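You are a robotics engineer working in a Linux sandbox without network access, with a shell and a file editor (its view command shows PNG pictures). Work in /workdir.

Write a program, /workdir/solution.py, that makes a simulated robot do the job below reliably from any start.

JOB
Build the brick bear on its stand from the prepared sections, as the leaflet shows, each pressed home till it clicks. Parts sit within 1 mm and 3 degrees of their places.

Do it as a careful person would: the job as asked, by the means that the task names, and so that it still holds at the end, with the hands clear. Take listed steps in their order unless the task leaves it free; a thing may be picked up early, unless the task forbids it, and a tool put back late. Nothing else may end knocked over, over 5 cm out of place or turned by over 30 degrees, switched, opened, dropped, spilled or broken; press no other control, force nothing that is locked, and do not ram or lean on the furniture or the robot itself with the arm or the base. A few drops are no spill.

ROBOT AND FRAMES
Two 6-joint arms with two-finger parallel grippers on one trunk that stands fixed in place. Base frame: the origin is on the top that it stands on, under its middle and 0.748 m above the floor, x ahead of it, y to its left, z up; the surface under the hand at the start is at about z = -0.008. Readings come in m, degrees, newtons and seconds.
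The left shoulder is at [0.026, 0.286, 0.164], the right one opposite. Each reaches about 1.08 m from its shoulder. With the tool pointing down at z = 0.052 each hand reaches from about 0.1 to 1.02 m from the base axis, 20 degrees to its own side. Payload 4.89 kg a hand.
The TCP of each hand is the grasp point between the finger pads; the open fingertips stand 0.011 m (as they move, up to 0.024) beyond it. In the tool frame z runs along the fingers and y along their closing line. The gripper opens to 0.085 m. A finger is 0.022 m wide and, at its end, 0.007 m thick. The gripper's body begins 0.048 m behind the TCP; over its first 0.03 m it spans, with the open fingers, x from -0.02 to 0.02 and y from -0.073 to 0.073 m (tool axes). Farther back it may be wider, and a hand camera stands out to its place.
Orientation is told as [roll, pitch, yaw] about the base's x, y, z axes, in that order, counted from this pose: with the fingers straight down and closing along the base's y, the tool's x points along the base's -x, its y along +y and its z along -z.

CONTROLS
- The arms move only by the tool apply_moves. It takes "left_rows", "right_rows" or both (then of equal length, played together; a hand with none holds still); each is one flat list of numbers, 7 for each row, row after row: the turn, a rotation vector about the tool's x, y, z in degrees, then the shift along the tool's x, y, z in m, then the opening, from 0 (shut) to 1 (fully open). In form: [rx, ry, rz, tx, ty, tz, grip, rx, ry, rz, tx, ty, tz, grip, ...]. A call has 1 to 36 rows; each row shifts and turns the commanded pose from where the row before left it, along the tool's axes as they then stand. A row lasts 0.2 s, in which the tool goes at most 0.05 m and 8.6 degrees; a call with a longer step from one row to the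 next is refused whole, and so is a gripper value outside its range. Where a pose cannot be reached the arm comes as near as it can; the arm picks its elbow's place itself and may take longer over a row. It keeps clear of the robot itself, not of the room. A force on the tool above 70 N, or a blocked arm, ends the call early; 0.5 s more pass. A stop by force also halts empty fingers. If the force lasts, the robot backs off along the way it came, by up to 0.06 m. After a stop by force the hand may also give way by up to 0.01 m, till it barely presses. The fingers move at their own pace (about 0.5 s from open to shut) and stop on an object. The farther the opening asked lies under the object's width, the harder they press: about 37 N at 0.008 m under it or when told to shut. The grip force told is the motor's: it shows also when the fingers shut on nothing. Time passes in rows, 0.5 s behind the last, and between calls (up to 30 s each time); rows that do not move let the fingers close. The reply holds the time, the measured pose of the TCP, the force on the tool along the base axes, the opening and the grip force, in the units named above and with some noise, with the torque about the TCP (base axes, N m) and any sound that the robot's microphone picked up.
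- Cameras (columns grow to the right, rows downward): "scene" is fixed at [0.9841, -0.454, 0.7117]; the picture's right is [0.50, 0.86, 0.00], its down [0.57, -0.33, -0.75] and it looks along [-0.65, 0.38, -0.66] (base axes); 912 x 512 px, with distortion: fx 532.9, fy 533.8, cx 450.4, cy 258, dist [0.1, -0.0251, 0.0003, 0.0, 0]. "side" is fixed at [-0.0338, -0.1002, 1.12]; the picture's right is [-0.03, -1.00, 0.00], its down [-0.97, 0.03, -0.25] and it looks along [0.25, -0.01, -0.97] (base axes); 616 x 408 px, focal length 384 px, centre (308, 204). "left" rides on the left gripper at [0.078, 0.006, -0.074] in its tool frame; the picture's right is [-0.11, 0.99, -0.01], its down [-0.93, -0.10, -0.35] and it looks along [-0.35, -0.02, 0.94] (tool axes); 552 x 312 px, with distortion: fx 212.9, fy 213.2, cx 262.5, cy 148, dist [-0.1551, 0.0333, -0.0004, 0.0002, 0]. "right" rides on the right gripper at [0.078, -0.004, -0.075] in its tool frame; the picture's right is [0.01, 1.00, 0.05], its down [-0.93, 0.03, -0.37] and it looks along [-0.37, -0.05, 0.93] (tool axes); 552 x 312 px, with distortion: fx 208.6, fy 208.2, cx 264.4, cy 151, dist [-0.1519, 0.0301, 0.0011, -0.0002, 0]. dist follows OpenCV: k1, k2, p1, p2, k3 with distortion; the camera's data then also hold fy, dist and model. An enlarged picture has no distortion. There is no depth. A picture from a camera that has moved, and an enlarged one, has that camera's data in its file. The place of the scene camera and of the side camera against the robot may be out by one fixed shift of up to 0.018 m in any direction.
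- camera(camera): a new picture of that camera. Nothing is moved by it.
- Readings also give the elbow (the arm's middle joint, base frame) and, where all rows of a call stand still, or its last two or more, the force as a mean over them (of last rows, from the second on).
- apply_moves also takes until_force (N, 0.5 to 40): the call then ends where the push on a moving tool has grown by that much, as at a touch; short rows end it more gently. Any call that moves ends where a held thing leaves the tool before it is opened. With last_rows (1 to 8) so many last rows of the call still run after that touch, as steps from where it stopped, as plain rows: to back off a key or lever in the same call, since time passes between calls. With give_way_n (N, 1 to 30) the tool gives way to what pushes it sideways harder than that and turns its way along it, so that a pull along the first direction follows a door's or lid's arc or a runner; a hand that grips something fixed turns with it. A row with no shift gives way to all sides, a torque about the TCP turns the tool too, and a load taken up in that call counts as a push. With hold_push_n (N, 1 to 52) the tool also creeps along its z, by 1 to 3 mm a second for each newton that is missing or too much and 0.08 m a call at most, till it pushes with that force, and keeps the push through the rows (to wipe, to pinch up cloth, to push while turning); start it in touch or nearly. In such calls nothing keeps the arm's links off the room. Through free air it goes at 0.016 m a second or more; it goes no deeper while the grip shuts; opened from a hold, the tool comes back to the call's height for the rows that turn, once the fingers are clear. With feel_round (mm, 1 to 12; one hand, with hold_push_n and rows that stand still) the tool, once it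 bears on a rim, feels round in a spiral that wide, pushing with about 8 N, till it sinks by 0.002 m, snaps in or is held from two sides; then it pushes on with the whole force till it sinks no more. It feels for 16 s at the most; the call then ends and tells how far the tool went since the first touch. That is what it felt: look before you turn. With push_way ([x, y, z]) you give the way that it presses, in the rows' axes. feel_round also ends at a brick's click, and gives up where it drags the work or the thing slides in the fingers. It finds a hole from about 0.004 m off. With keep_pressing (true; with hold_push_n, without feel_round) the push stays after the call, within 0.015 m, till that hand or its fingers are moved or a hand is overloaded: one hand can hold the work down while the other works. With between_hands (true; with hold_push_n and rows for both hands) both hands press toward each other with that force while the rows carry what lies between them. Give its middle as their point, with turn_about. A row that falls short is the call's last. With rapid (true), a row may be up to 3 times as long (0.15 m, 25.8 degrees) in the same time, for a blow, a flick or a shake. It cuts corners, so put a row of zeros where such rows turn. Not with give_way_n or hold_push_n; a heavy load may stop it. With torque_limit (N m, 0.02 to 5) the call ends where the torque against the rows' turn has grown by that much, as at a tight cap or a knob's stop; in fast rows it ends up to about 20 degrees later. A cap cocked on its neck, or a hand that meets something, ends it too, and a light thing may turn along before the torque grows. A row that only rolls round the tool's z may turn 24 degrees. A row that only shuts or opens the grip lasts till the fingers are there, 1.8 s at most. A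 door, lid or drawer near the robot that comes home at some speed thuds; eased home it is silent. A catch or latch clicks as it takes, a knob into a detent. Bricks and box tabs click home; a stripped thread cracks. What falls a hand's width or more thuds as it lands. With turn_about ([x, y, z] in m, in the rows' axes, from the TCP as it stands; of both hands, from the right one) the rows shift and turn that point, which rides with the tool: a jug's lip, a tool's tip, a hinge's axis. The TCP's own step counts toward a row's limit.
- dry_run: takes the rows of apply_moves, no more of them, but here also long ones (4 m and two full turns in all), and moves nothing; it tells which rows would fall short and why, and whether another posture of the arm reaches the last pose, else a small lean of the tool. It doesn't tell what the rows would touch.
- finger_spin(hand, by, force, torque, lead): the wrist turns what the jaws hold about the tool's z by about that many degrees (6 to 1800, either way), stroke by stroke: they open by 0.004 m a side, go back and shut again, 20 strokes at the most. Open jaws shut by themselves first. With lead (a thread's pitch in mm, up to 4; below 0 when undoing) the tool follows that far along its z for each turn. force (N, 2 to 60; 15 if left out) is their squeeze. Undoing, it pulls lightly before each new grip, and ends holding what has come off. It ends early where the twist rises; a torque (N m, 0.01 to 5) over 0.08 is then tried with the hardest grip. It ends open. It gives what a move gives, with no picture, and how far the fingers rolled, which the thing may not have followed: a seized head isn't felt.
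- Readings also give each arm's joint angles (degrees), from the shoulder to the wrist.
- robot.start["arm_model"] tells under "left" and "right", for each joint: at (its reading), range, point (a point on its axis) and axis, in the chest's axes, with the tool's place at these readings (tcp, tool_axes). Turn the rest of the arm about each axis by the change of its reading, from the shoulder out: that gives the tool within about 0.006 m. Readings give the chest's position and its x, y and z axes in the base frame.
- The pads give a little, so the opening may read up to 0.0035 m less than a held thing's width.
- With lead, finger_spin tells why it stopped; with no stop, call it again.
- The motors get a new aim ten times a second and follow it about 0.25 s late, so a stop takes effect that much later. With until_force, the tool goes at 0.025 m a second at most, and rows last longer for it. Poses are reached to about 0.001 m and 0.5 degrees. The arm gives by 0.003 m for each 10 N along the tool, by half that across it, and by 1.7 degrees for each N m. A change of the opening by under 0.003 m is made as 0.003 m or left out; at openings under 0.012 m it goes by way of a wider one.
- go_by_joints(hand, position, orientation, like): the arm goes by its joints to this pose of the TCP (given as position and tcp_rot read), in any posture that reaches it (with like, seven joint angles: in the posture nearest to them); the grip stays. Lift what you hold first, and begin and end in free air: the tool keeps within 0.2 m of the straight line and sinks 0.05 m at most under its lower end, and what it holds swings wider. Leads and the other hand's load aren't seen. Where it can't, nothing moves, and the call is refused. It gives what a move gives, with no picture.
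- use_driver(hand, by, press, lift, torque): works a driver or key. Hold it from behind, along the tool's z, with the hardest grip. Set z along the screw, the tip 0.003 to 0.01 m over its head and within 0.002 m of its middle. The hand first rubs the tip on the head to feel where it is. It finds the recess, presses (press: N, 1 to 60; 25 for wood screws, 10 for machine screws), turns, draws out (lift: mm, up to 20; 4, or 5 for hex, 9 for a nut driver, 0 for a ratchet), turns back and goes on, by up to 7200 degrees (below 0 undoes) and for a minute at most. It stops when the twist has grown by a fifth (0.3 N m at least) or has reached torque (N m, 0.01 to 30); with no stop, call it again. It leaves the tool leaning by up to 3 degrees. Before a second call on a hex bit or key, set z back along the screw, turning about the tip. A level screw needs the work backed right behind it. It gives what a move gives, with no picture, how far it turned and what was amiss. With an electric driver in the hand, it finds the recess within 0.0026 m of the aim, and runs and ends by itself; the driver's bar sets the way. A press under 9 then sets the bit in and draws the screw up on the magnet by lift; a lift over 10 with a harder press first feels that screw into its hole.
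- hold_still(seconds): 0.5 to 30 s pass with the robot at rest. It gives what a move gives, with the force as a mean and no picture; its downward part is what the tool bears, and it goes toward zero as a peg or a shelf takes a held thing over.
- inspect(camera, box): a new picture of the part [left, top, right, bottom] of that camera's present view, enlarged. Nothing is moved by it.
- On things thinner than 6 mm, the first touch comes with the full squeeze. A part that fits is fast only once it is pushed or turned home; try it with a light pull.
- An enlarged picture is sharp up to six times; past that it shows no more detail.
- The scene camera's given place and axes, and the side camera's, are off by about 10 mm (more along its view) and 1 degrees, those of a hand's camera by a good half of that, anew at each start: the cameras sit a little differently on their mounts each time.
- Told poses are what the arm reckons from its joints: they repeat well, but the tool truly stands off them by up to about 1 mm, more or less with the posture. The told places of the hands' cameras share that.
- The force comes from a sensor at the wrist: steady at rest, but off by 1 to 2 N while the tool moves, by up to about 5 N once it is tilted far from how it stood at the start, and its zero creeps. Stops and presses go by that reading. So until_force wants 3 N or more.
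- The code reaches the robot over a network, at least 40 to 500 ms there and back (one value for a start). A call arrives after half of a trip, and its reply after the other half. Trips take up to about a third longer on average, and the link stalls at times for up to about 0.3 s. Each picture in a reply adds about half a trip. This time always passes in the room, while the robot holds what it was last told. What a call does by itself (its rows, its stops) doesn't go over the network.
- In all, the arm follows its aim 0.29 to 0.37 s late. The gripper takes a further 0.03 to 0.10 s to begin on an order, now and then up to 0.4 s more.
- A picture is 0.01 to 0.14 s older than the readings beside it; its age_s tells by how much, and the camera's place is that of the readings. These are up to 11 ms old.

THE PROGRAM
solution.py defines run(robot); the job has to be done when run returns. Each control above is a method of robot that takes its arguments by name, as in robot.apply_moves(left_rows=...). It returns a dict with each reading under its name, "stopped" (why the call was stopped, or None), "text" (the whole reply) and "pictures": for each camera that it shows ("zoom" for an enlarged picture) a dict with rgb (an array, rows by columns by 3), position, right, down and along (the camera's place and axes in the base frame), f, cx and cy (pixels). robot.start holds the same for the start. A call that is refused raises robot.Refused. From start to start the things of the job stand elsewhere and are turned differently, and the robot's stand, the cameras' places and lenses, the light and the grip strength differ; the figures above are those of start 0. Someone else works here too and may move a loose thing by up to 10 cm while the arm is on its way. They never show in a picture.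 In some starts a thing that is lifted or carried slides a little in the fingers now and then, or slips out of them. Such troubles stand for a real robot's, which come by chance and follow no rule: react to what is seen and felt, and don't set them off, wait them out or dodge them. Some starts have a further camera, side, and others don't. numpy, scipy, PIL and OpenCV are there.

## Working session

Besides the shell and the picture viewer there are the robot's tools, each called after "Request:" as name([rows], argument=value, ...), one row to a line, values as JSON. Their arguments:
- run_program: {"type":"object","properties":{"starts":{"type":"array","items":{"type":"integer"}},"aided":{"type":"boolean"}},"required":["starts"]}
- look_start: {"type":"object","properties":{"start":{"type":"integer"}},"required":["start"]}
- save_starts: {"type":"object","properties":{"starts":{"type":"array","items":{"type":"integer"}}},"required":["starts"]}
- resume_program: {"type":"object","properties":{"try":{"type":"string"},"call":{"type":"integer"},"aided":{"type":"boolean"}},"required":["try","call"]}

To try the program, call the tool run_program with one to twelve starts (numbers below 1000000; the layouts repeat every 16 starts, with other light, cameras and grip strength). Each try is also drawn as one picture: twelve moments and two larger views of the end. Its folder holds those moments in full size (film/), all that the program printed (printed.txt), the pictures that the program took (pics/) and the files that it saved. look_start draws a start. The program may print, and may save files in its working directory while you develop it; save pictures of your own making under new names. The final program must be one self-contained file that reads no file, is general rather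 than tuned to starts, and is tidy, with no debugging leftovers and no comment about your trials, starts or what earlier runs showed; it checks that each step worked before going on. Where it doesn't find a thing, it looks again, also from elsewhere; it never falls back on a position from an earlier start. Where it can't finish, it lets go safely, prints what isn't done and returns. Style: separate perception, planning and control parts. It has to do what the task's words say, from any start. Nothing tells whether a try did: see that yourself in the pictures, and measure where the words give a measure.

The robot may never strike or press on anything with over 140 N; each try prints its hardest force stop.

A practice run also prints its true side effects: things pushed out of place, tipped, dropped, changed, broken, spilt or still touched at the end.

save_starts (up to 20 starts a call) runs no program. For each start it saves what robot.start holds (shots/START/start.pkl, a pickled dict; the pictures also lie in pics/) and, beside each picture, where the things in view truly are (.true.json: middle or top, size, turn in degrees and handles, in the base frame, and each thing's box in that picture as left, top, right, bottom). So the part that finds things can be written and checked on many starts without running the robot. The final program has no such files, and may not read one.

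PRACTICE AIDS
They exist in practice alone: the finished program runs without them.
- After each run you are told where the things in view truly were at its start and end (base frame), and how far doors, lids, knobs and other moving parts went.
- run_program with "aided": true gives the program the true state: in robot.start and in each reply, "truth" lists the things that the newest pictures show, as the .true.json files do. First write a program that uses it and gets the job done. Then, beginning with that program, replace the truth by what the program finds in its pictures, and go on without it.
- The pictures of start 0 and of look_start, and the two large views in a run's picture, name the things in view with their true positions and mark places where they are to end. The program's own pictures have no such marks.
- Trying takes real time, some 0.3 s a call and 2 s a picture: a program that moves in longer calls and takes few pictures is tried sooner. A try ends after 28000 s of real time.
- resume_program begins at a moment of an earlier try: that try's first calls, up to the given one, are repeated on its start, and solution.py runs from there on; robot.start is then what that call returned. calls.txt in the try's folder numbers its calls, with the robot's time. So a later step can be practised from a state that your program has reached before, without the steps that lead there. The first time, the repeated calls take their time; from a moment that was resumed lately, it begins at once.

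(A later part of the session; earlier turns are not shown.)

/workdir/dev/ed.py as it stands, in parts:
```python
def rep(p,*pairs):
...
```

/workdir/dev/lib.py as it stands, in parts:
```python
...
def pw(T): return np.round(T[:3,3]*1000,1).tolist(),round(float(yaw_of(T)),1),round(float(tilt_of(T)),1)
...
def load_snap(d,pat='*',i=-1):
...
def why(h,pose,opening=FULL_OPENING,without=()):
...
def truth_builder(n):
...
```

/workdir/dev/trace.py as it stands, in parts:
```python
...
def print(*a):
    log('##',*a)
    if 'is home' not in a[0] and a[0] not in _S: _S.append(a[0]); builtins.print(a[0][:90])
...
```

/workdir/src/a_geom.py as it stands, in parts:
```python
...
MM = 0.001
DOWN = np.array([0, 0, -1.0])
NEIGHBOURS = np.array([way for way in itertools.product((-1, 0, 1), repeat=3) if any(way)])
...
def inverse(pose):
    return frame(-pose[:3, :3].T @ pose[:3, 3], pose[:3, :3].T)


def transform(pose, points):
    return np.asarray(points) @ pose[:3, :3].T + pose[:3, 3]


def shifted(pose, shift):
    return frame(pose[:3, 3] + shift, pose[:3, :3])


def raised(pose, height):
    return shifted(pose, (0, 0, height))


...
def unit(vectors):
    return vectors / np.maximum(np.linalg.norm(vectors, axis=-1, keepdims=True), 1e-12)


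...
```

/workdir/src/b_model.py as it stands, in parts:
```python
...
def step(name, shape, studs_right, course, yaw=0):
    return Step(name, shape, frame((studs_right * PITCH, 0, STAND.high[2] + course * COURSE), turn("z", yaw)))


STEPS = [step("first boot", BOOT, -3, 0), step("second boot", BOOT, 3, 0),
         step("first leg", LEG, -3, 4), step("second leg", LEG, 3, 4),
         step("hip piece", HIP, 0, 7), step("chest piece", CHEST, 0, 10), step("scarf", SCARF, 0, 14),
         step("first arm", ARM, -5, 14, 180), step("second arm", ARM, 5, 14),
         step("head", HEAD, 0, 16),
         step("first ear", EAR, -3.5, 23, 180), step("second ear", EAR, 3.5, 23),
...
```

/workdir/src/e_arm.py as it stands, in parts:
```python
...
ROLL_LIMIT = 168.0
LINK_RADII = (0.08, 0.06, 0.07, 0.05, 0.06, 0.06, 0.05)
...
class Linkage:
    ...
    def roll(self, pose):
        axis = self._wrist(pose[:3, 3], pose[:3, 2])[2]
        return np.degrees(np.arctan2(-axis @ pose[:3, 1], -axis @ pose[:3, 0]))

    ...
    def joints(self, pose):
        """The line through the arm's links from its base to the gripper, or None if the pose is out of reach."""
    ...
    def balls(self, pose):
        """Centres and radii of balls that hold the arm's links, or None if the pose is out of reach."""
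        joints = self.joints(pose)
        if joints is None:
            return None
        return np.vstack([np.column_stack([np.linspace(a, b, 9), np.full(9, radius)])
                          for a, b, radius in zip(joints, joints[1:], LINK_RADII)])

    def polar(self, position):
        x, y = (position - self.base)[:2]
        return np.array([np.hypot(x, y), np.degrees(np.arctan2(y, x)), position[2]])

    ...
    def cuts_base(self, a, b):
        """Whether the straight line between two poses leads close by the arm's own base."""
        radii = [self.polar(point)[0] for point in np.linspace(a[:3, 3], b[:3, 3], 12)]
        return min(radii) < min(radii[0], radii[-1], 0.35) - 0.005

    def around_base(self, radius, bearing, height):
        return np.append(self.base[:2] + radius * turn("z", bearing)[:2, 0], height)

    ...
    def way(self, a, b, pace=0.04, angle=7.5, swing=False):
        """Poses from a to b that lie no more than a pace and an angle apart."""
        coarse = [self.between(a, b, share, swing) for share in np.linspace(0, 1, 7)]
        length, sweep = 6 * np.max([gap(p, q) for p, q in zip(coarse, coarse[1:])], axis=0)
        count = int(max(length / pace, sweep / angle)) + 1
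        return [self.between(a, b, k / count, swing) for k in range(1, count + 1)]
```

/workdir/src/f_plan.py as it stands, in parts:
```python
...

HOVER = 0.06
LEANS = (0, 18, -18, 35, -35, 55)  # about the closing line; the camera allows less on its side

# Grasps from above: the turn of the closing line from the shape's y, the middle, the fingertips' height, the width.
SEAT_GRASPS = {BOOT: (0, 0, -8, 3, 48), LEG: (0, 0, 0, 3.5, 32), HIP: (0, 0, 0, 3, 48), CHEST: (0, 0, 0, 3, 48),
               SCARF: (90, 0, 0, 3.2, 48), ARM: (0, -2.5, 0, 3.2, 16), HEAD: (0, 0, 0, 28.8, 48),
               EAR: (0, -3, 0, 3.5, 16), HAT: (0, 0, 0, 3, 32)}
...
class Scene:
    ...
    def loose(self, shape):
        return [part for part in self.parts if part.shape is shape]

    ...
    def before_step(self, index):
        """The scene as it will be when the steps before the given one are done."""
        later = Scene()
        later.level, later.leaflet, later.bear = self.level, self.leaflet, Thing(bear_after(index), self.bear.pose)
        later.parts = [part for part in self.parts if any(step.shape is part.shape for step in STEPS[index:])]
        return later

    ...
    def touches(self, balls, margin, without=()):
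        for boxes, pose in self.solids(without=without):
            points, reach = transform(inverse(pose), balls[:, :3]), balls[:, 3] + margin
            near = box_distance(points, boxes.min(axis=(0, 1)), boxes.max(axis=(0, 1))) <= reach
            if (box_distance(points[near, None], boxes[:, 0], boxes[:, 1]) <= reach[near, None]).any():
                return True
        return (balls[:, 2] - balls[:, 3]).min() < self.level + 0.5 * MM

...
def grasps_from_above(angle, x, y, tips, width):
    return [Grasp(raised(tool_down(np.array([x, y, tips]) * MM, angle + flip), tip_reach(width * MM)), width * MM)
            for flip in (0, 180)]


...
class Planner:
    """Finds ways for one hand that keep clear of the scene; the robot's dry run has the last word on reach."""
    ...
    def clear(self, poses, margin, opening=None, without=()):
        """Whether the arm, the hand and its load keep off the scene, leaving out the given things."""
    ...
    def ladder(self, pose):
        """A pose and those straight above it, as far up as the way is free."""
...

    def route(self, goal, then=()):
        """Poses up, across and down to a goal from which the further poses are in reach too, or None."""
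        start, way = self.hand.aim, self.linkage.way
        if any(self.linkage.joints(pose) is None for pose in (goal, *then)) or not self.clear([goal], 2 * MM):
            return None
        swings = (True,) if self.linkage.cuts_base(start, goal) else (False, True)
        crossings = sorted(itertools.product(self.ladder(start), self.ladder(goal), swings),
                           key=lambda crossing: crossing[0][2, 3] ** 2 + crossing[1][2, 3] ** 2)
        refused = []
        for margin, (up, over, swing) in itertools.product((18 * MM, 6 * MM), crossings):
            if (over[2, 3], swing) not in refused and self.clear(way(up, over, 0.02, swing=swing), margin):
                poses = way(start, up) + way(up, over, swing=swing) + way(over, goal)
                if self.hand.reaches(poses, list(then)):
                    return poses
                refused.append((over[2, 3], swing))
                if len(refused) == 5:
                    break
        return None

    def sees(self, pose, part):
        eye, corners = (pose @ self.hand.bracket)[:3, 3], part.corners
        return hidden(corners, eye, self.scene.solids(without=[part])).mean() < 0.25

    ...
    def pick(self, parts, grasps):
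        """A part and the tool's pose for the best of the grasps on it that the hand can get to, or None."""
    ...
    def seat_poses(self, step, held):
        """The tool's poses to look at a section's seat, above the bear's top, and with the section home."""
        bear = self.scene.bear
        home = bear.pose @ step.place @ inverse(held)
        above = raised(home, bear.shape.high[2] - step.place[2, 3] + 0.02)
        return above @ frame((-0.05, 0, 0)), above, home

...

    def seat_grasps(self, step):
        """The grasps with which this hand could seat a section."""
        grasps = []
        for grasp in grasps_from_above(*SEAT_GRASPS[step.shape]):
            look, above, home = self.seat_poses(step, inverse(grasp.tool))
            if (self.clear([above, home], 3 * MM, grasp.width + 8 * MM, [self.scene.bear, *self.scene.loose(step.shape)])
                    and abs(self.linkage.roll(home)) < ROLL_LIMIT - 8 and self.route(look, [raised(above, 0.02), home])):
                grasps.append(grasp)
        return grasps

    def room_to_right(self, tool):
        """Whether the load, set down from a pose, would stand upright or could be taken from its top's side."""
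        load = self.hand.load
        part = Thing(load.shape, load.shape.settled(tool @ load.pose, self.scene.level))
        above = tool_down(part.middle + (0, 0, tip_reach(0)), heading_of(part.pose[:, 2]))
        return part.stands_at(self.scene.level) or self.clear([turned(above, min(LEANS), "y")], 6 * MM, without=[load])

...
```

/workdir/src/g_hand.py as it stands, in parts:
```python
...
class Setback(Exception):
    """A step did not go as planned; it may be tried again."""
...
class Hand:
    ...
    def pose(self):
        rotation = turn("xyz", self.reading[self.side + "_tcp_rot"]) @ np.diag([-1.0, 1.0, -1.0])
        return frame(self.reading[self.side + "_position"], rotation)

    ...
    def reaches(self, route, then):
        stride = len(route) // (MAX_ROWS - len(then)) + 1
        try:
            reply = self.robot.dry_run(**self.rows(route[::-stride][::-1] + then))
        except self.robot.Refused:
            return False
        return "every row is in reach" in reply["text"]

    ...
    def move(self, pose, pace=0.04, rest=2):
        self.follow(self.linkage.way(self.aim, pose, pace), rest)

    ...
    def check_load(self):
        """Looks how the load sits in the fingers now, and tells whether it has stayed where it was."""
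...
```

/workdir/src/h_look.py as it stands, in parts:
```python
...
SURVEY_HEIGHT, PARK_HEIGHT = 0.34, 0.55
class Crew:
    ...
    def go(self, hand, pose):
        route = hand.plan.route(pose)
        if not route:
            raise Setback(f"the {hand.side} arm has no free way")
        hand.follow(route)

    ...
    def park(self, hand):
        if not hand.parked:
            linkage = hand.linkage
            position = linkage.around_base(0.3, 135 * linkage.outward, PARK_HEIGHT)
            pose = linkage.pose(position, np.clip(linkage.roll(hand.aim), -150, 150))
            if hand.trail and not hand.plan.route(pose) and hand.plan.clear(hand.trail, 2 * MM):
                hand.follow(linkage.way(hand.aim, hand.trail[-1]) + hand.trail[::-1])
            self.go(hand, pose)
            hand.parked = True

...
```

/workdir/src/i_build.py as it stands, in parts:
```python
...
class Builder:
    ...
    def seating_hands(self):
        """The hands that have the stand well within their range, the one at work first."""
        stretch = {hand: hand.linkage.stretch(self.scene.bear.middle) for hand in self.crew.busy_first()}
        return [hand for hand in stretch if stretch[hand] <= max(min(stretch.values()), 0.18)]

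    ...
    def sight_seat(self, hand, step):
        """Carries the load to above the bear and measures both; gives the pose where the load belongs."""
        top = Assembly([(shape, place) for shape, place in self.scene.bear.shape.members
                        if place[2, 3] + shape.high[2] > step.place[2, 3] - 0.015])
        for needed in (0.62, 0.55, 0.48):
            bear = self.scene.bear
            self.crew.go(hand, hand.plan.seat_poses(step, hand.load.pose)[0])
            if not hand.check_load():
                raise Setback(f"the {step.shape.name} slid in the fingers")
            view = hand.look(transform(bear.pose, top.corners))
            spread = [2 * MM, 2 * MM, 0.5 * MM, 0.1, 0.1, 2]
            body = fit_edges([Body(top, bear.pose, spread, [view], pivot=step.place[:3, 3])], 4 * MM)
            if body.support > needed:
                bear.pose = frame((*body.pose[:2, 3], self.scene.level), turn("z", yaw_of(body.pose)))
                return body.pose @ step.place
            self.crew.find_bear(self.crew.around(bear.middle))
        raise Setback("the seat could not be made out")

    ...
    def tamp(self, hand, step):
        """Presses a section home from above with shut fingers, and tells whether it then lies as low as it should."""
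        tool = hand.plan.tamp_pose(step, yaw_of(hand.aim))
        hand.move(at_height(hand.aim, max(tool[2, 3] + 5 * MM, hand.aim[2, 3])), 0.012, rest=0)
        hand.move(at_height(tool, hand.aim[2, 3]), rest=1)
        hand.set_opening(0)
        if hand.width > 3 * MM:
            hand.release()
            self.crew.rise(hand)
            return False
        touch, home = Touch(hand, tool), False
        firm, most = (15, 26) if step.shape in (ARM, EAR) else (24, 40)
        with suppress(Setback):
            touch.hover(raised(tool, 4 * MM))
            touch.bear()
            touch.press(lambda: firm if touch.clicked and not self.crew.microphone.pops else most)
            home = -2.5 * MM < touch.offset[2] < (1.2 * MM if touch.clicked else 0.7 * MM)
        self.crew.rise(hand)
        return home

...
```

```bash
cd /workdir && grep -l "blocked" runs/0[23]*/log.txt; cat dev/stat.py | head -50; cat dev/t_near.py; cat dev/v.sh; grep -n "no free way\|fell short" runs/033_start0/log.txt | head -5 | cut -c1-150; ls runs/033_start0/snap* | wc -l
```

```text
runs/032_start6/log.txt
import sys,re,numpy as np
np.set_printoptions(precision=2,suppress=True,linewidth=200)
S={}
for d in sys.argv[1:]:
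    name=None
    for l in open(d+'/log.txt'):
        w=l.split()
        if w[1:2]==['STEP']: name=' '.join(w[2:]).replace('first ','1').replace('second ','2'); n=0; last=None; click=False; t=False; fmax=0
        elif name and w[1:2]==['TAMP']: t=True
        elif name and len(w)>1 and w[1] in('push','slides','press') and not t:
            last=np.array([float(x) for x in re.findall(r'-?\d+\.\d*',l)]); n+=w[1]=='slides'
        elif name and 'click' in l and not t: click=True
        elif w[1:2]==['INSERTED']:
            S.setdefault(name,[]).append([d[-2:],w[2]=='True',click,n,last,None]); n=0
        elif w[1:2]==['TAMPED'] and name in S: S[name][-1][5]=w[2]=='True'
for k,v in S.items():
    g=np.array([x[4][:2] for x in v if x[5]])
    print('%-6s'%k[:6],'mean',g.mean(axis=0),'sd',g.std(axis=0),' '.join('%d%s'%(x[3],'F' if not x[1] else 'T' if not x[5] else '' if x[2] else 's') for x in v))
exec(open('/workdir/dev/lib.py').read())
from multiprocessing import Pool
def setup(k):
    rng=np.random.default_rng(k); b=truth_builder(k%16); i=int(rng.integers(13)); sc=b.scene; later=sc.before_step(i+1 if i<12 else i); sh=STEPS[i].shape
    sc.parts=[p for p in later.parts if p.shape is not sh]; sc.bear.shape=bear_after(i); b.crew.done=i
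    while True:
        f=DOWN if rng.random()<.5 else sh.footing_from(unit(rng.normal(size=3)))
        xy=rng.uniform(-.13,.13,2); on=abs(xy[0])<.064 and abs(xy[1])<.048
        p=Thing(sh,sh.settled(frame(transform(sc.bear.pose,(*xy,0)),turn('z',rng.uniform(0,360))@tipping(f))@frame(-sh.middle),sc.level+.0162*on))
        if not sc.touches(np.c_[transform(raised(p.pose,.0006),sh.skin),np.zeros(len(sh.skin))],.0005): break
    sc.parts.append(p); return b,p,xy,on,i
def one(k):
    b,p,xy,on,i=setup(k); G=moving_grasps(p)
    return k,i,p.shape.name,np.round(xy*1000).tolist(),bool(on),round(tilt_of(p.pose)),np.round(p.middle[:2]*1000).tolist(),any(h.plan.pick([p],G) for h in b.crew.hands)
if __name__=='__main__':
    R=Pool(2).map(one,range(160),1)
    for on in(0,1): print('on',on,sum(r[4]==on for r in R),'fail',sum(r[4]==on and not r[-1] for r in R))
    for r in R:
        if not r[-1]: print(*r[:-1])
#!/bin/bash
# v.sh run from to
awk -v a=$2 -v b=$3 '$1>=a && $1<=b' runs/$1/log.txt | grep -av "^[0-9]* \(hover\|push\|press\|slides\|find_studs\|spots\|SCAN\|park\)" | sed -E 's/the force on the tool cha/touch/; s/\.[0-9]([],)])/\1/g' | cut -c1-${W:-125} | uniq -f1
452:1274 ## Setback: the right arm has no free way.
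455:1279 ## Setback: the right arm has no free way.
458:1285 ## Setback: the right arm has no free way.
461:1291 ## Setback: the right arm has no free way.
464:1297 ## Setback: the right arm has no free way.
24
```

```bash
cd /workdir && cat dev/trace.py
```

```text
# ---- development tracing (not part of the final program)
import builtins,pickle,time,traceback
np.set_printoptions(precision=2,suppress=True,linewidth=200)
_TR=[None]; _S=[]; _T=[0.0]; _B=[]; _REC=[]
def log(*a): builtins.print(' '.join(' '.join(str(x) for x in ('%.0f'%_T[0],)+a).split()),file=open('log.txt','a'))
def print(*a):
    log('##',*a)
    if 'is home' not in a[0] and a[0] not in _S: _S.append(a[0]); builtins.print(a[0][:90])
def pv(T): return np.concatenate([T[:3,3]*1000,to_rotvec(T[:3,:3])])
def pw(T): return np.round(T[:3,3]*1000,1).tolist(),round(float(yaw_of(T)),1),round(float(tilt_of(T)),1)
def hook(owner,name,after=None,before=None):
    f=owner[name] if isinstance(owner,dict) else getattr(owner,name)
    def g(*a,**k):
        if before: before(*a,**k)
        r=f(*a,**k)
        if after: after(r,*a,**k)
        return r
    owner.__setitem__(name,g) if isinstance(owner,dict) else setattr(owner,name,g)
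G=globals()
def _send(r,h,poses,**k):
    _T[0]=h.reading['time']
    if r or h.reading.get('heard'): log('  !',h.side,r and (r[11:17]+r.split(':')[1][:26]),h.reading.get('heard'),h.force,pw(h.pose)[0] if r else '')
hook(Hand,'send',_send)
def _view(r,v,picture,*a,**k): v.picture=picture; v.truth=_TR[0]
hook(View,'__init__',_view)
def _id(r,view,spot,shapes,fallen,known,guesses=()):
    tr=''
    if r and view.truth:
        T=[t for t in view.truth if t['name'].endswith(r.shape.name)]; m=transform(r.pose,r.shape.middle)
        if T: t=min(T,key=lambda t:np.linalg.norm(t['centre']-m)); tr='true d%.0f t%d'%(1000*np.linalg.norm(t['centre']-m),t.get('tilt',0))
    log(' id',len(_REC),np.round(spot[:2]*1000).tolist(),len(shapes),len(fallen),r and (r.shape.name,pw(r.pose),'%.2f %.2f'%(r.support,r.likeness)),tr)
    sc=_B[0].scene
    _REC.append(dict(kind='id',truth=view.truth,t=_T[0],level=sc.level,bear=sc.bear and sc.bear.pose,parts=[(p.shape.name,p.pose) for p in sc.parts],known=[(p.shape.name,p.pose) for p in known],guesses=guesses,picture=view.picture,error=view.mount.error,gauged=view.mount.gauged,screens=view.screens[:len(view.screens)-len(known)*bool(fallen)],spot=spot,shapes=[s.name for s in shapes],fallen=[s.name for s in fallen],result=r and (r.shape.name,r.pose,r.support,r.likeness),done=_B[0].crew.done))
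hook(G,'recognise',_id)
hook(G,'confirm',lambda r,*a: log(' confirm',r and (pw(r.pose),'%.2f %.2f'%(r.support,r.likeness))))
hook(G,'socket_likeness',lambda r,v,s,p: log(' socket %.2f'%r,round(tilt_of(p))))
def _ss(r,view,level,solids,*a):
    if _B[0].crew.hands[0].mount.gauged and _B[0].crew.hands[1].mount.gauged:
        log(' spots',len(_REC),len(r)); sc=_B[0].scene
        if not _REC or not any(d['picture'] is view.picture for d in _REC[-30:]):
            _REC.append(dict(kind='scan',truth=view.truth,t=_T[0],level=level,bear=sc.bear and sc.bear.pose,parts=[(p.shape.name,p.pose) for p in sc.parts],picture=view.picture,error=view.mount.error,gauged=view.mount.gauged,screens=view.screens,solids=solids,result=r,done=_B[0].crew.done))
hook(G,'strange_spots',_ss)
def _ih(r,view,shape,held):
    log(' inhand',len(_REC),pv(inverse(held)@r))
    _REC.append(dict(kind='hand',picture=view.picture,error=view.mount.error,gauged=True,screens=view.screens,tool=view.tool,shape=shape.name,held=held,result=r))
hook(G,'fit_in_hand',_ih)
hook(G,'gauge_mount',lambda r,m,s,l: log('GAUGE',pv(m.error),'level %.4f'%l,np.array([b.support for b in s]),r and (r.shape.name,round(r.support,2),pw(r.pose))))
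hook(G,'find_leaflet_foot',lambda r,*a: log('leaflet',r is not None and np.round(r,3).tolist()))
hook(Crew,'scan',before=lambda c,cam,**k: log('SCAN',getattr(cam,'side',None) and (cam.side,pw(cam.pose))))
hook(Crew,'park',before=lambda c,h: h.parked or log('park',h.side))
hook(Builder,'__init__',lambda r,b,robot: _B.append(b))
hook(Builder,'pick_up',before=lambda b,h,p,t,g=(): log('PICK',h.side,p.shape.name,pw(p.pose),'roll %.0f lean %.0f'%(h.linkage.roll(t),180-tilt_of(t)),len(g)))
hook(Builder,'put_down',lambda r,b,h: log('PUT',h.side,pw(b.scene.parts[-1].pose)))
hook(Planner,'put_down',lambda r,p,a: log(' putplan',r is not None and (pw(r)[:2],round(180-tilt_of(r)),round(tilt_of(r@p.hand.load.pose)))))
hook(Builder,'will_be_awkward',lambda r,b,p: log('part',p.shape.name,pw(p.pose),'AWKWARD'*r))
hook(Builder,'tamp',lambda r,b,h,s: log('TAMPED',r,h.microphone.clicks),before=lambda *a: log('TAMP'))
hook(Builder,'view_section',lambda r,*a: log('SECTION',r and (r[0].support,r[1])))
hook(Builder,'insert',lambda r,*a: log('INSERTED',r))
def _snap(b,step):
    log('STEP',step.name); sc=b.scene
    pickle.dump(dict(t=_T[0],done=b.crew.done,level=sc.level,parts=[(p.shape.name,p.pose) for p in sc.parts],bear=sc.bear.pose,leaflet=sc.leaflet and (sc.leaflet.shape.boxes,sc.leaflet.pose),
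        hands=[{k:getattr(h,k) for k in('aim','opening','parked','level')}|dict(error=h.mount.error) for h in b.crew.hands],arm_model=b.robot.start['arm_model']),open('snap_%02d_%d.pkl'%(b.crew.done,_T[0]),'wb'))
hook(Builder,'build',before=_snap)
def _fe(r,bodies,reach,mount=None):
    if isinstance(r.shape,Assembly) and r.pivot.any(): log(' bear',pv(inverse(r.guess)@r.pose),'%.2f'%r.support)
hook(G,'fit_edges',_fe)
import sys
def _go(r,t,aim):
    R=_B[0].scene.bear.pose[:3,:3]
    log('   ',sys._getframe(2).f_code.co_name,t.offset@R*1000,to_rotvec(t.hand.pose[:3,:3]@t.target[:3,:3].T)@R,t.force@R)
hook(Touch,'go',_go)
class _Robot:
    def __init__(s,r): s.r=r
    def __getattr__(s,k): return getattr(s.r,k)
    def inspect(s,**k):
        r=s.r.inspect(**k); _TR[0]=r.get('truth'); return r
    def camera(s,**k):
        r=s.r.camera(**k); _TR[0]=r.get('truth'); return r
    def dry_run(s,**k):
        r=s.r.dry_run(**k)
        if 'every row is in reach' not in r['text']: log('  dry',list(k)[0][0],len(list(k.values())[0])//7,r['text'].split('(',1)[-1][:52])
        return r
_run=run
def run(robot):
    try: _run(_Robot(robot))
    except SystemExit: pass
    except Exception: log(traceback.format_exc()); builtins.print(traceback.format_exc()[-600:])
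    for d in _REC: d['picture']=dict(d['picture'],rgb=cv2.imencode('.png',np.asarray(d['picture']['rgb'],np.uint8))[1])
    pickle.dump(_REC,open('rec.pkl','wb')); log('cpu',time.process_time())
```

```bash
cd /workdir && W=130 dev/v.sh 033_start0 1225 1290; ls runs/033_start0/snap* | tail -14 | tr '\n' ' '; cat > /tmp/d.py <<'E'
exec(open('/workdir/dev/lib.py').read())
fs=sorted(glob.glob('/workdir/runs/033_start0/snap_*.pkl'),key=lambda f:int(f.split('_')[-1][:-4]))
i=[k for k,f in enumerate(fs) if int(f.split('_')[-1][:-4])>=1274][0]
b=load_snap('033_start0','*',i); h=b.crew.hands[1]; L=h.linkage
print(pw(h.aim),L.roll(h.aim),L.polar(h.aim[:3,3]))
goal=L.pose(L.around_base(0.3,135*L.outward,PARK_HEIGHT),np.clip(L.roll(h.aim),-150,150))
lad=h.plan.ladder(h.aim); print([p[2,3] for p in lad])
for up in lad:
  for sw in (0,1):
    W=L.way(up,goal,0.02,swing=sw)
    bad=[(k,why(h,p)) for k,p in enumerate(W) if not h.plan.clear([p],6*MM)]
    print(round(up[2,3],2),sw,len(W),len(bad),bad[:2])
E
python3 /tmp/d.py
```

```text
1234 ! right row 16 touch None [0.6 0.8 1] [320, 119, 16]
1237 PUT right ([320, 123, 4], 179, 180)
1237 PICK right scarf ([320, 123, 4], 179, 180) roll 45 lean 35 0
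1241 id 94 [321, 127] 1 1 ('scarf', ([320, 124, 5], 179, 180), '0.80 3.24') true d1 t180
1241 socket 0.81 180
1253 inhand 95 [ 0.12 -0.22 -0.02 -0.07 -0.01 -0.01]
1253 putplan (([320, 200, 31], -90), 55, 90)
1266 ! right row 17 touch None [-0.9 -0.6 2] [320, 199, 31]
1270 PUT right ([319, 186, 16], -179, 90)
1274 ## Setback: the right arm has no free way.
1276 STEP scarf
1279 ## Setback: the right arm has no free way.
1282 STEP scarf
1285 ## Setback: the right arm has no free way.
1287 STEP scarf
runs/033_start0/snap_05_973.pkl runs/033_start0/snap_05_999.pkl runs/033_start0/snap_06_1155.pkl runs/033_start0/snap_06_1181.pkl runs/033_start0/snap_06_1275.pkl runs/033_start0/snap_06_1281.pkl runs/033_start0/snap_06_1287.pkl runs/033_start0/snap_06_1293.pkl runs/033_start0/snap_06_1299.pkl runs/033_start0/snap_06_1305.pkl runs/033_start0/snap_06_1311.pkl runs/033_start0/snap_06_1316.pkl runs/033_start0/snap_06_1322.pkl runs/033_start0/snap_06_1328.pkl ([319.9, 199.8, 91.1], -89.9, 125.0) 16.08362096628196 [ 0.67 67.24  0.09]
[np.float64(0.09106875)]
0.09 0 63 6 [(0, []), (1, [])]
0.09 1 116 24 [(10, [('Leaflet', 'hand', [-14.0, -73.0, -23.0], 2)]), (11, [('Leaflet', 'hand', [-14.0, -73.0, -32.0], 0)])]
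```

```bash
cd /workdir && cat > dev/clickf.py <<'E'
import sys,re,numpy as np
S={}
for d in sys.argv[1:]:
    name=None; pend=False; t=False; fz=0
    for l in open(d+'/log.txt',errors='ignore'):
        w=l.split()
        if w[1:2]==['STEP']: name=w[-1]; t=False; fz=0
        elif w[1:2]==['TAMP']: t=True; fz=0
        elif name and 'click' in l: pend=True
        elif name and len(w)>1 and w[1] in('push','slides','press'):
            v=[float(x) for x in re.findall(r'-?\d+\.\d*',l)]; fz=max(fz*0.0,v[-1])
            if pend: S.setdefault((name,t),[]).append(round(max(fz,prev))); pend=False
            prev=v[-1]
for k,v in sorted(S.items()): print(k,len(v),sorted(v)[:2],sorted(v)[-6:])
E
python3 dev/clickf.py runs/029* runs/03[0-3]*
```

```text
('arm', False) 42 [8, 8] [11, 12, 12, 13, 14, 14]
('arm', True) 2 [5, 5] [5, 5]
('boot', False) 68 [6, 6] [12, 12, 12, 12, 12, 13]
('boot', True) 5 [7, 8] [7, 8, 9, 11, 12]
('ear', False) 40 [6, 7] [10, 10, 10, 11, 11, 11]
('ear', True) 2 [3, 4] [3, 4]
('hat', False) 22 [3, 3] [10, 10, 11, 12, 12, 12]
('head', False) 21 [15, 16] [18, 18, 19, 19, 20, 20]
('head', True) 1 [14] [14]
('leg', False) 64 [7, 7] [11, 11, 11, 12, 15, 15]
('piece', False) 44 [16, 17] [21, 21, 22, 22, 23, 24]
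('piece', True) 9 [5, 6] [13, 17, 18, 19, 21, 24]
('scarf', False) 20 [16, 16] [18, 18, 19, 19, 20, 20]
('scarf', True) 2 [18, 20] [18, 20]
```

```bash
cd /workdir && grep -n "trail" src/*.py; grep -n "product((-1, 0, 1)\|26" src/a_geom.py src/b_model.py src/d_find.py | head; grep -n "^def \|^class \|^[A-Z_]* =" src/a_geom.py src/b_model.py src/c_fit.py src/d_find.py | cut -c1-150
```

```text
src/g_hand.py:55:        self.trail, self.parked, self.level = [], False, None
src/g_hand.py:96:        self.trail, poses = [self.aim] + poses, poses + poses[-1:] * rest
src/h_look.py:43:            if hand.trail and not hand.plan.route(pose) and hand.plan.clear(hand.trail, 2 * MM):
src/h_look.py:44:                hand.follow(linkage.way(hand.aim, hand.trail[-1]) + hand.trail[::-1])
src/a_geom.py:18:NEIGHBOURS = np.array([way for way in itertools.product((-1, 0, 1), repeat=3) if any(way)])
src/a_geom.py:16:MM = 0.001
src/a_geom.py:17:DOWN = np.array([0, 0, -1.0])
src/a_geom.py:18:NEIGHBOURS = np.array([way for way in itertools.product((-1, 0, 1), repeat=3) if any(way)])
src/a_geom.py:25:def frame(position=(0, 0, 0), rotation=None):
src/a_geom.py:33:def turn(axis, angle):
src/a_geom.py:37:def from_rotvec(vector):
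src/a_geom.py:41:def to_rotvec(rotation):
src/a_geom.py:45:def inverse(pose):
src/a_geom.py:49:def transform(pose, points):
src/a_geom.py:53:def shifted(pose, shift):
src/a_geom.py:57:def raised(pose, height):
src/a_geom.py:61:def at_height(pose, height):
src/a_geom.py:65:def turned(pose, angle, axis="z"):
src/a_geom.py:70:def wrap(angle):
src/a_geom.py:74:def heading_of(direction):
src/a_geom.py:78:def yaw_of(pose):
src/a_geom.py:82:def tilt_of(pose):
src/a_geom.py:86:def unit(vectors):
src/a_geom.py:90:def angle_between(a, b):
src/a_geom.py:94:def tipping(direction):
src/a_geom.py:99:def gap(a, b):
src/a_geom.py:104:def box_corners(boxes):
src/a_geom.py:109:def box_surfaces(boxes, pace):
src/a_geom.py:119:def grown(boxes, margin):
src/a_geom.py:123:def box_distance(points, low, high):
src/a_geom.py:127:def hidden(points, eye, solids):
src/b_model.py:7:COLOURS = ".wrbgtnkop"  # none, white, red, blue, green, tan, brown, black, orange, pink
src/b_model.py:10:class Shape:
src/b_model.py:130:class Assembly:
src/b_model.py:145:def rounded(colour, width, depth, front=None):
src/b_model.py:151:def make_stand():
src/b_model.py:159:STAND = make_stand()
src/b_model.py:160:BOOT = Shape.of_bricks("boot", ["wwww " * 5 + ".ww.", "rrrr " * 5 + ".rr.",
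src/b_model.py:162:LEG = Shape.of_bricks("leg", [rounded("b", 4, 4)] * 3, back=2, symmetry=4)
src/b_model.py:163:HIP = Shape.of_bricks("hip piece", [rounded("b", 10, 6)] * 2 + [rounded("k", 10, 6, ".kkkookkk.")], back=3)
src/b_model.py:164:CHEST = Shape.of_bricks("chest piece", [rounded("r", 10, 6), rounded("r", 10, 6, ".rrrwwrrr.")] * 2, back=3)
src/b_model.py:165:SCARF = Shape.of_bricks("scarf", [rounded("g", 6, 6) + " ...gg.", rounded("g", 6, 6) + " ......"], back=3)
src/b_model.py:166:ARM = Shape.of_bricks("arm", ["rrrr rrrr"] * 2 + ["..rr ..rr"] * 2 + ["..ww ..ww", "..tt ..tt"], back=1)
src/b_model.py:167:HEAD = Shape.of_bricks("head", ["..tttt.. " + ".tttttt. " * 4 + "..tttt.. ........",
src/b_model.py:174:EAR = Shape.of_bricks("ear", ["nnn nnn", "npn npn", "nnn nnn"], back=1, symmetry=2)
src/b_model.py:175:HAT = Shape.of_bricks("hat", ["wwww " * 4, "rrrr " * 4, rounded("r", 4, 4), ".... .ww. .ww. ...."],
src/b_model.py:180:class Step:
src/b_model.py:187:def step(name, shape, studs_right, course, yaw=0):
src/b_model.py:191:STEPS = [step("first boot", BOOT, -3, 0), step("second boot", BOOT, 3, 0),
src/b_model.py:199:MISTAKABLE = {HIP: (180,), CHEST: (180,), HEAD: (180,), SCARF: (90, 180, 270)}
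src/b_model.py:201:SOCKETS = {LEG: (2, 2), CHEST: (4, 2), SCARF: (4, 2), EAR: (3, 2)}
src/b_model.py:204:def bear_after(count):
src/c_fit.py:6:def told_pose(picture):
src/c_fit.py:11:class Lens:
src/c_fit.py:36:class Mount:
src/c_fit.py:43:class View:
src/c_fit.py:69:def sample(image, pixels):
src/c_fit.py:75:class Body:
src/c_fit.py:114:class EdgeMatches:
src/c_fit.py:172:def solve_step(bodies, matches, mount, tightness):
src/c_fit.py:192:def fit_edges(bodies, reach, mount=None):
src/c_fit.py:210:def gauge_mount(mount, sightings, level):
src/c_fit.py:227:def fit_in_hand(view, shape, held):
src/d_find.py:8:TINTS = np.array([(1, 1, 1), (1.45, 1.42, 1.37), (1.15, 0.22, 0.21), (0.85, 1.22, 1.5), (0.2, 0.78, 0.32),
src/d_find.py:10:SHADES = {1.0: 0.6, 0.65: 0.15, 0.42: 0.15, 0.27: 0.1}
src/d_find.py:11:GLARES = {0.0: 0.6, 0.35: 0.2, 0.6: 0.1, 0.9: 0.06, 1.3: 0.04}
src/d_find.py:12:WORK_AREA = np.array([(-0.08, -0.58), (0.7, 0.58)])
src/d_find.py:13:ON_TABLE = [4 * MM, 4 * MM, 0.5 * MM, 0.1, 0.1, 6]
src/d_find.py:14:TUMBLED = [10 * MM, 10 * MM, 15 * MM, 15, 15, 15]
src/d_find.py:15:UNGAUGED = [10 * MM, 10 * MM, 10 * MM, 0.7, 0.7, 6]
src/d_find.py:18:def colour_features(tints):
src/d_find.py:25:def colour_evidence(tints):
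src/d_find.py:42:class Patch:
src/d_find.py:128:def patch_for(view, spot, shapes, known=()):
src/d_find.py:133:def fit_on_table(patch, shape, pose):
src/d_find.py:144:def fit_freely(patch, shape, pose):
src/d_find.py:150:def merit(body):
src/d_find.py:155:def likeliest(bodies):
src/d_find.py:160:def best_guesses(patch, shape, poses, count):
src/d_find.py:172:def identify(view, spot, shapes, known=()):
src/d_find.py:181:def confirm(view, spot, thing):
src/d_find.py:191:def perches(view, spot, known):
src/d_find.py:199:def has_room(body, level, known):
src/d_find.py:208:def identify_fallen(view, spot, shape, known, guesses=()):
src/d_find.py:233:def recognise(view, spot, shapes, fallen, known, guesses=()):
src/d_find.py:243:def socket_likeness(view, shape, pose):
src/d_find.py:256:def right_way_up(body, believed):
src/d_find.py:269:def eye_darkness(view, pose):
src/d_find.py:276:def head_by_its_eyes(view, pose):
src/d_find.py:285:def strange_spots(view, level, solids):
src/d_find.py:303:def likely_spots(view, near, shape, known):
src/d_find.py:314:def find_leaflet_foot(view, level):
```

```bash
cd /workdir && cp -r src bak/src033 && cat > /tmp/e.py <<'E'
exec(open('/workdir/dev/ed.py').read())
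rep('e_arm.py','''        return np.vstack([np.column_stack([np.linspace(a, b, 9), np.full(9, radius)])
                          for a, b, radius in zip(joints, joints[1:], LINK_RADII)])
''','''        housing = np.append(joints[4] + 0.03 * unit(joints[4] - joints[5]), 0.075)
        return np.vstack([np.column_stack([np.linspace(a, b, 9), np.full(9, radius)])
                          for a, b, radius in zip(joints, joints[1:], LINK_RADII)] + [housing])
''')
rep('f_plan.py','HOVER = 0.06\n','HOVER = 0.06\nSWING_ROOM = 0.035\n',
('    def route(self, goal, then=()):','    def sees('),
'''    def spares_bear(self, poses):
        """Whether the load, if any, would miss the bear even if it swung round in the fingers."""
        load, scene = self.hand.load, self.scene
        if not load:
            return True
        balls = np.array([(*transform(pose, load.middle), load.shape.radius) for pose in poses])
        return not scene.touches(balls, 15 * MM, [*scene.parts, scene.leaflet])

    def route(self, goal, then=(), first=()):
        """Poses up, across and down to a goal from which the further poses are in reach too, or None."""
        start, way = (self.hand.aim, *first)[-1], self.linkage.way
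        if any(self.linkage.joints(pose) is None for pose in (goal, *then)) or not self.clear([goal], 2 * MM):
            return None
        swings = (True,) if self.linkage.cuts_base(start, goal) else (False, True)
        crossings = sorted(itertools.product(self.ladder(start), self.ladder(goal), swings),
                           key=lambda crossing: crossing[0][2, 3] ** 2 + crossing[1][2, 3] ** 2)
        refused = []
        for tight, (up, over, swing) in itertools.product((False, True), crossings):
            if (over[2, 3], swing) in refused:
                continue
            across = way(up, over, 0.02, swing=swing)
            if self.clear(across, 6 * MM) if tight else self.spares_bear(across) and self.clear(across, 18 * MM):
                poses = [*first, *way(start, up), *way(up, over, swing=swing), *way(over, goal)]
                if self.hand.reaches(poses, list(then)):
                    return poses
                refused.append((over[2, 3], swing))
                if len(refused) == 5:
                    break
        return None

    def detour(self, goal):
        """A route that begins with a step to any side, for a hand that is hemmed in, or None."""
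        for length, direction in itertools.product((0.04, 0.1), unit(NEIGHBOURS)):
            first = self.linkage.way(self.hand.aim, shifted(self.hand.aim, length * direction), 0.02)
            if self.clear(first, 0.5 * MM) and (route := self.route(goal, first=first)):
                return route
        return None

''',
'''        eye, corners = (pose @ self.hand.bracket)[:3, 3], part.corners
''','''        eye, corners = (pose @ self.hand.bracket)[:3, 3], part.corners - 6 * MM * DOWN
''',
('    def seat_grasps(','    def room_to_right('),
'''    def seat_grasps(self, step):
        """The grasps with which this hand could seat a section."""
        grasps, spared = [], [self.scene.bear, *self.scene.loose(step.shape)]
        for grasp in grasps_from_above(*SEAT_GRASPS[step.shape]):
            look, above, home = self.seat_poses(step, inverse(grasp.tool))
            if (self.clear([look, above, home], 3 * MM, grasp.width + 8 * MM, spared)
                    and abs(self.linkage.roll(home)) < ROLL_LIMIT - 8
                    and self.route(raised(look, SWING_ROOM), [look, raised(above, 0.02), home])):
                grasps.append(grasp)
        return grasps

''')
rep('g_hand.py','self.trail, self.parked, self.level = [], False, None','self.parked, self.level = False, None',
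'self.trail, poses = [self.aim] + poses, poses + poses[-1:] * rest','poses = poses + poses[-1:] * rest')
rep('h_look.py','        route = hand.plan.route(pose)\n        if not route:','        route = hand.plan.route(pose) or hand.plan.detour(pose)\n        if not route:',
('            pose = linkage.pose(position, np.clip(linkage.roll(hand.aim), -150, 150))','            hand.parked = True'),
'''            self.go(hand, linkage.pose(position, np.clip(linkage.roll(hand.aim), -150, 150)))
''')
rep('i_build.py','''            self.crew.go(hand, hand.plan.seat_poses(step, hand.load.pose)[0])
            if not hand.check_load():
                raise Setback(f"the {step.shape.name} slid in the fingers")
''','''            look, _, _ = hand.plan.seat_poses(step, hand.load.pose)
            self.crew.go(hand, raised(look, SWING_ROOM))
            if not hand.check_load():
                raise Setback(f"the {step.shape.name} slid in the fingers")
            hand.move(look, 0.015, rest=3)
''','(24, 40)','(24, 33)')
E
python3 /tmp/e.py; cat dev/ed.py; cat >> /tmp/d.py <<'E'
t=time.time(); r=h.plan.detour(goal); print(r and len(r),time.time()-t, r and pw(r[1]))
E
python3 /tmp/d.py; ls dev
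```

```text
def rep(p,*pairs):
    p='/workdir/src/'+p; s=open(p).read()
    for a,b in zip(pairs[::2],pairs[1::2]):
        if isinstance(a,tuple):
            i=s.index(a[0]); j=s.index(a[1],i); s=s[:i]+b+s[j:]
        else:
            assert s.count(a)==1,(a,s.count(a)); s=s.replace(a,b)
    open(p,'w').write(s)
([319.9, 199.8, 91.1], -89.9, 125.0) 16.08362096628196 [ 0.67 67.24  0.09]
[np.float64(0.09106875)]
0.09 0 63 6 [(0, []), (1, [])]
0.09 1 116 24 [(10, [('Leaflet', 'hand', [-14.0, -73.0, -23.0], 2)]), (11, [('Leaflet', 'hand', [-14.0, -73.0, -32.0], 0)])]
61 1.2451515197753906 ([319.9, 173.2, 91.1], -89.9, 125.0)
base0.py
clickf.py
col.pkl
drops.py
ed.py
fall0.pkl
lg.sh
lib.py
m.py
mounts.pkl
only_prep.py
r.py
show1.py
stat.py
stat2.py
state019.py
sum.sh
t_col.py
t_face.py
t_fall.py
t_fall_dbg.py
t_fall_show.py
t_fit.py
t_fit2.py
t_hand.py
t_hand2.py
t_id.py
t_near.py
t_prep.py
t_q.py
t_search.py
t_sock.py
t_spots.py
t_survey.py
t_why.py
t_yaw.py
trace.py
truth7.py
v.sh
x1.py
x10.py
x11.py
x12.py
x2.py
x20.py
x3.py
x4.py
x5.py
x6.py
x7.py
x8.py
x9.py
x_common.py
x_fall.py
x_resume.py
x_seat.py
```

```bash
cd /workdir && cat > dev/t_seat.py <<'E'
import sys
exec(open('/workdir/dev/lib.py').read().replace('/workdir/src/',sys.argv[1]+'/'))
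for n in range(16):
    b=truth_builder(n); out=[]
    for h in b.crew.hands:
        s=''
        for i,st in enumerate(STEPS):
            pl=Planner(h,b.scene.before_step(i)); g=pl.seat_grasps(st)
            ok=[bool(pl.pick([p],g)) for p in pl.scene.loose(st.shape)]
            s+=str(len(g)) if all(ok) or not g else 'xab'[len(g)]
        out.append(s+'*'*(h in b.seating_hands()))
    print(n,*out,flush=True)
E
(python3 dev/t_seat.py bak/src033 > /tmp/s0.txt &  python3 dev/t_seat.py src > /tmp/s1.txt; wait); paste /tmp/s0.txt /tmp/s1.txt
```

```text
Still running in the background as job /tmp/bash_jobs.1000/a3cb080972e9 (pid 9695).
```

```bash
paste /tmp/s0.txt /tmp/s1.txt; cat /tmp/bash_jobs.1000/a3cb080972e9/stderr | tail -3
```

```text
0 bbbbb2b222222* 22bb22bbb222b*	0 bbbbb2b222222* 22bb22bbb222b*
1 bbbb222222bb2* bb22222222bb2*	1 bbbb222222bb2* bb22222222bb2*
2 bb22222222222 bbbb222222222*	2 bb22222222222 bbbb222222222*
3 2121bb2212ba2* bb22bb2222bb2	3 2121bb2212ba2* bb22bb2222bb2
4 221112a122ab1 11aa11b111aa1*	4 122221a122ab2 11aa11b111aa1*
5 22bb222222bb2* bb22222222222*	5 22bb222222bb2* bb22222222222*
6 bbbbb22222bb2* 22bb222222bb2*	6 bbbbb22222bb2* 22bb222222bb2*
7 2222222bb2bb2* 2222222bb2222*	7 2222222bb2bb2* 2222222bb2222*
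8 11111121a1aaa* bb2222abb2222	8 11111121a1aaa* bb2222abb2222
9 2222222bb222b 1111a11a1111a*	9 2222222bb222b 1111a11a1111a*
10 bb22222222222* bb22222bbb222*	10 bb22222222222* bb22222bbb222*
11 00101a0000000 2222221bb2bb2*	11 00101a0000000 2222221bb2bb2*
12 22bb22222222b* bbbb222bb2222*	12 22bb22222222b* bbbb222bb2222*
13 2222221bb2222 11aa112aaa111*	13 2222221bb2222 11aa112aaa111*
14 111111211a111* 2222b22bbb22b*	14 111111211a111* 2222b22bbb22b*
15 222222bbb2222* 222222abb2bb2	15 222222bbb2222* 222222abb2bb2
```

```bash
cd /workdir && cat src/*.py dev/trace.py > solution.py && python3 -c "import ast;ast.parse(open('solution.py').read())"
```

```text
(no output)
```

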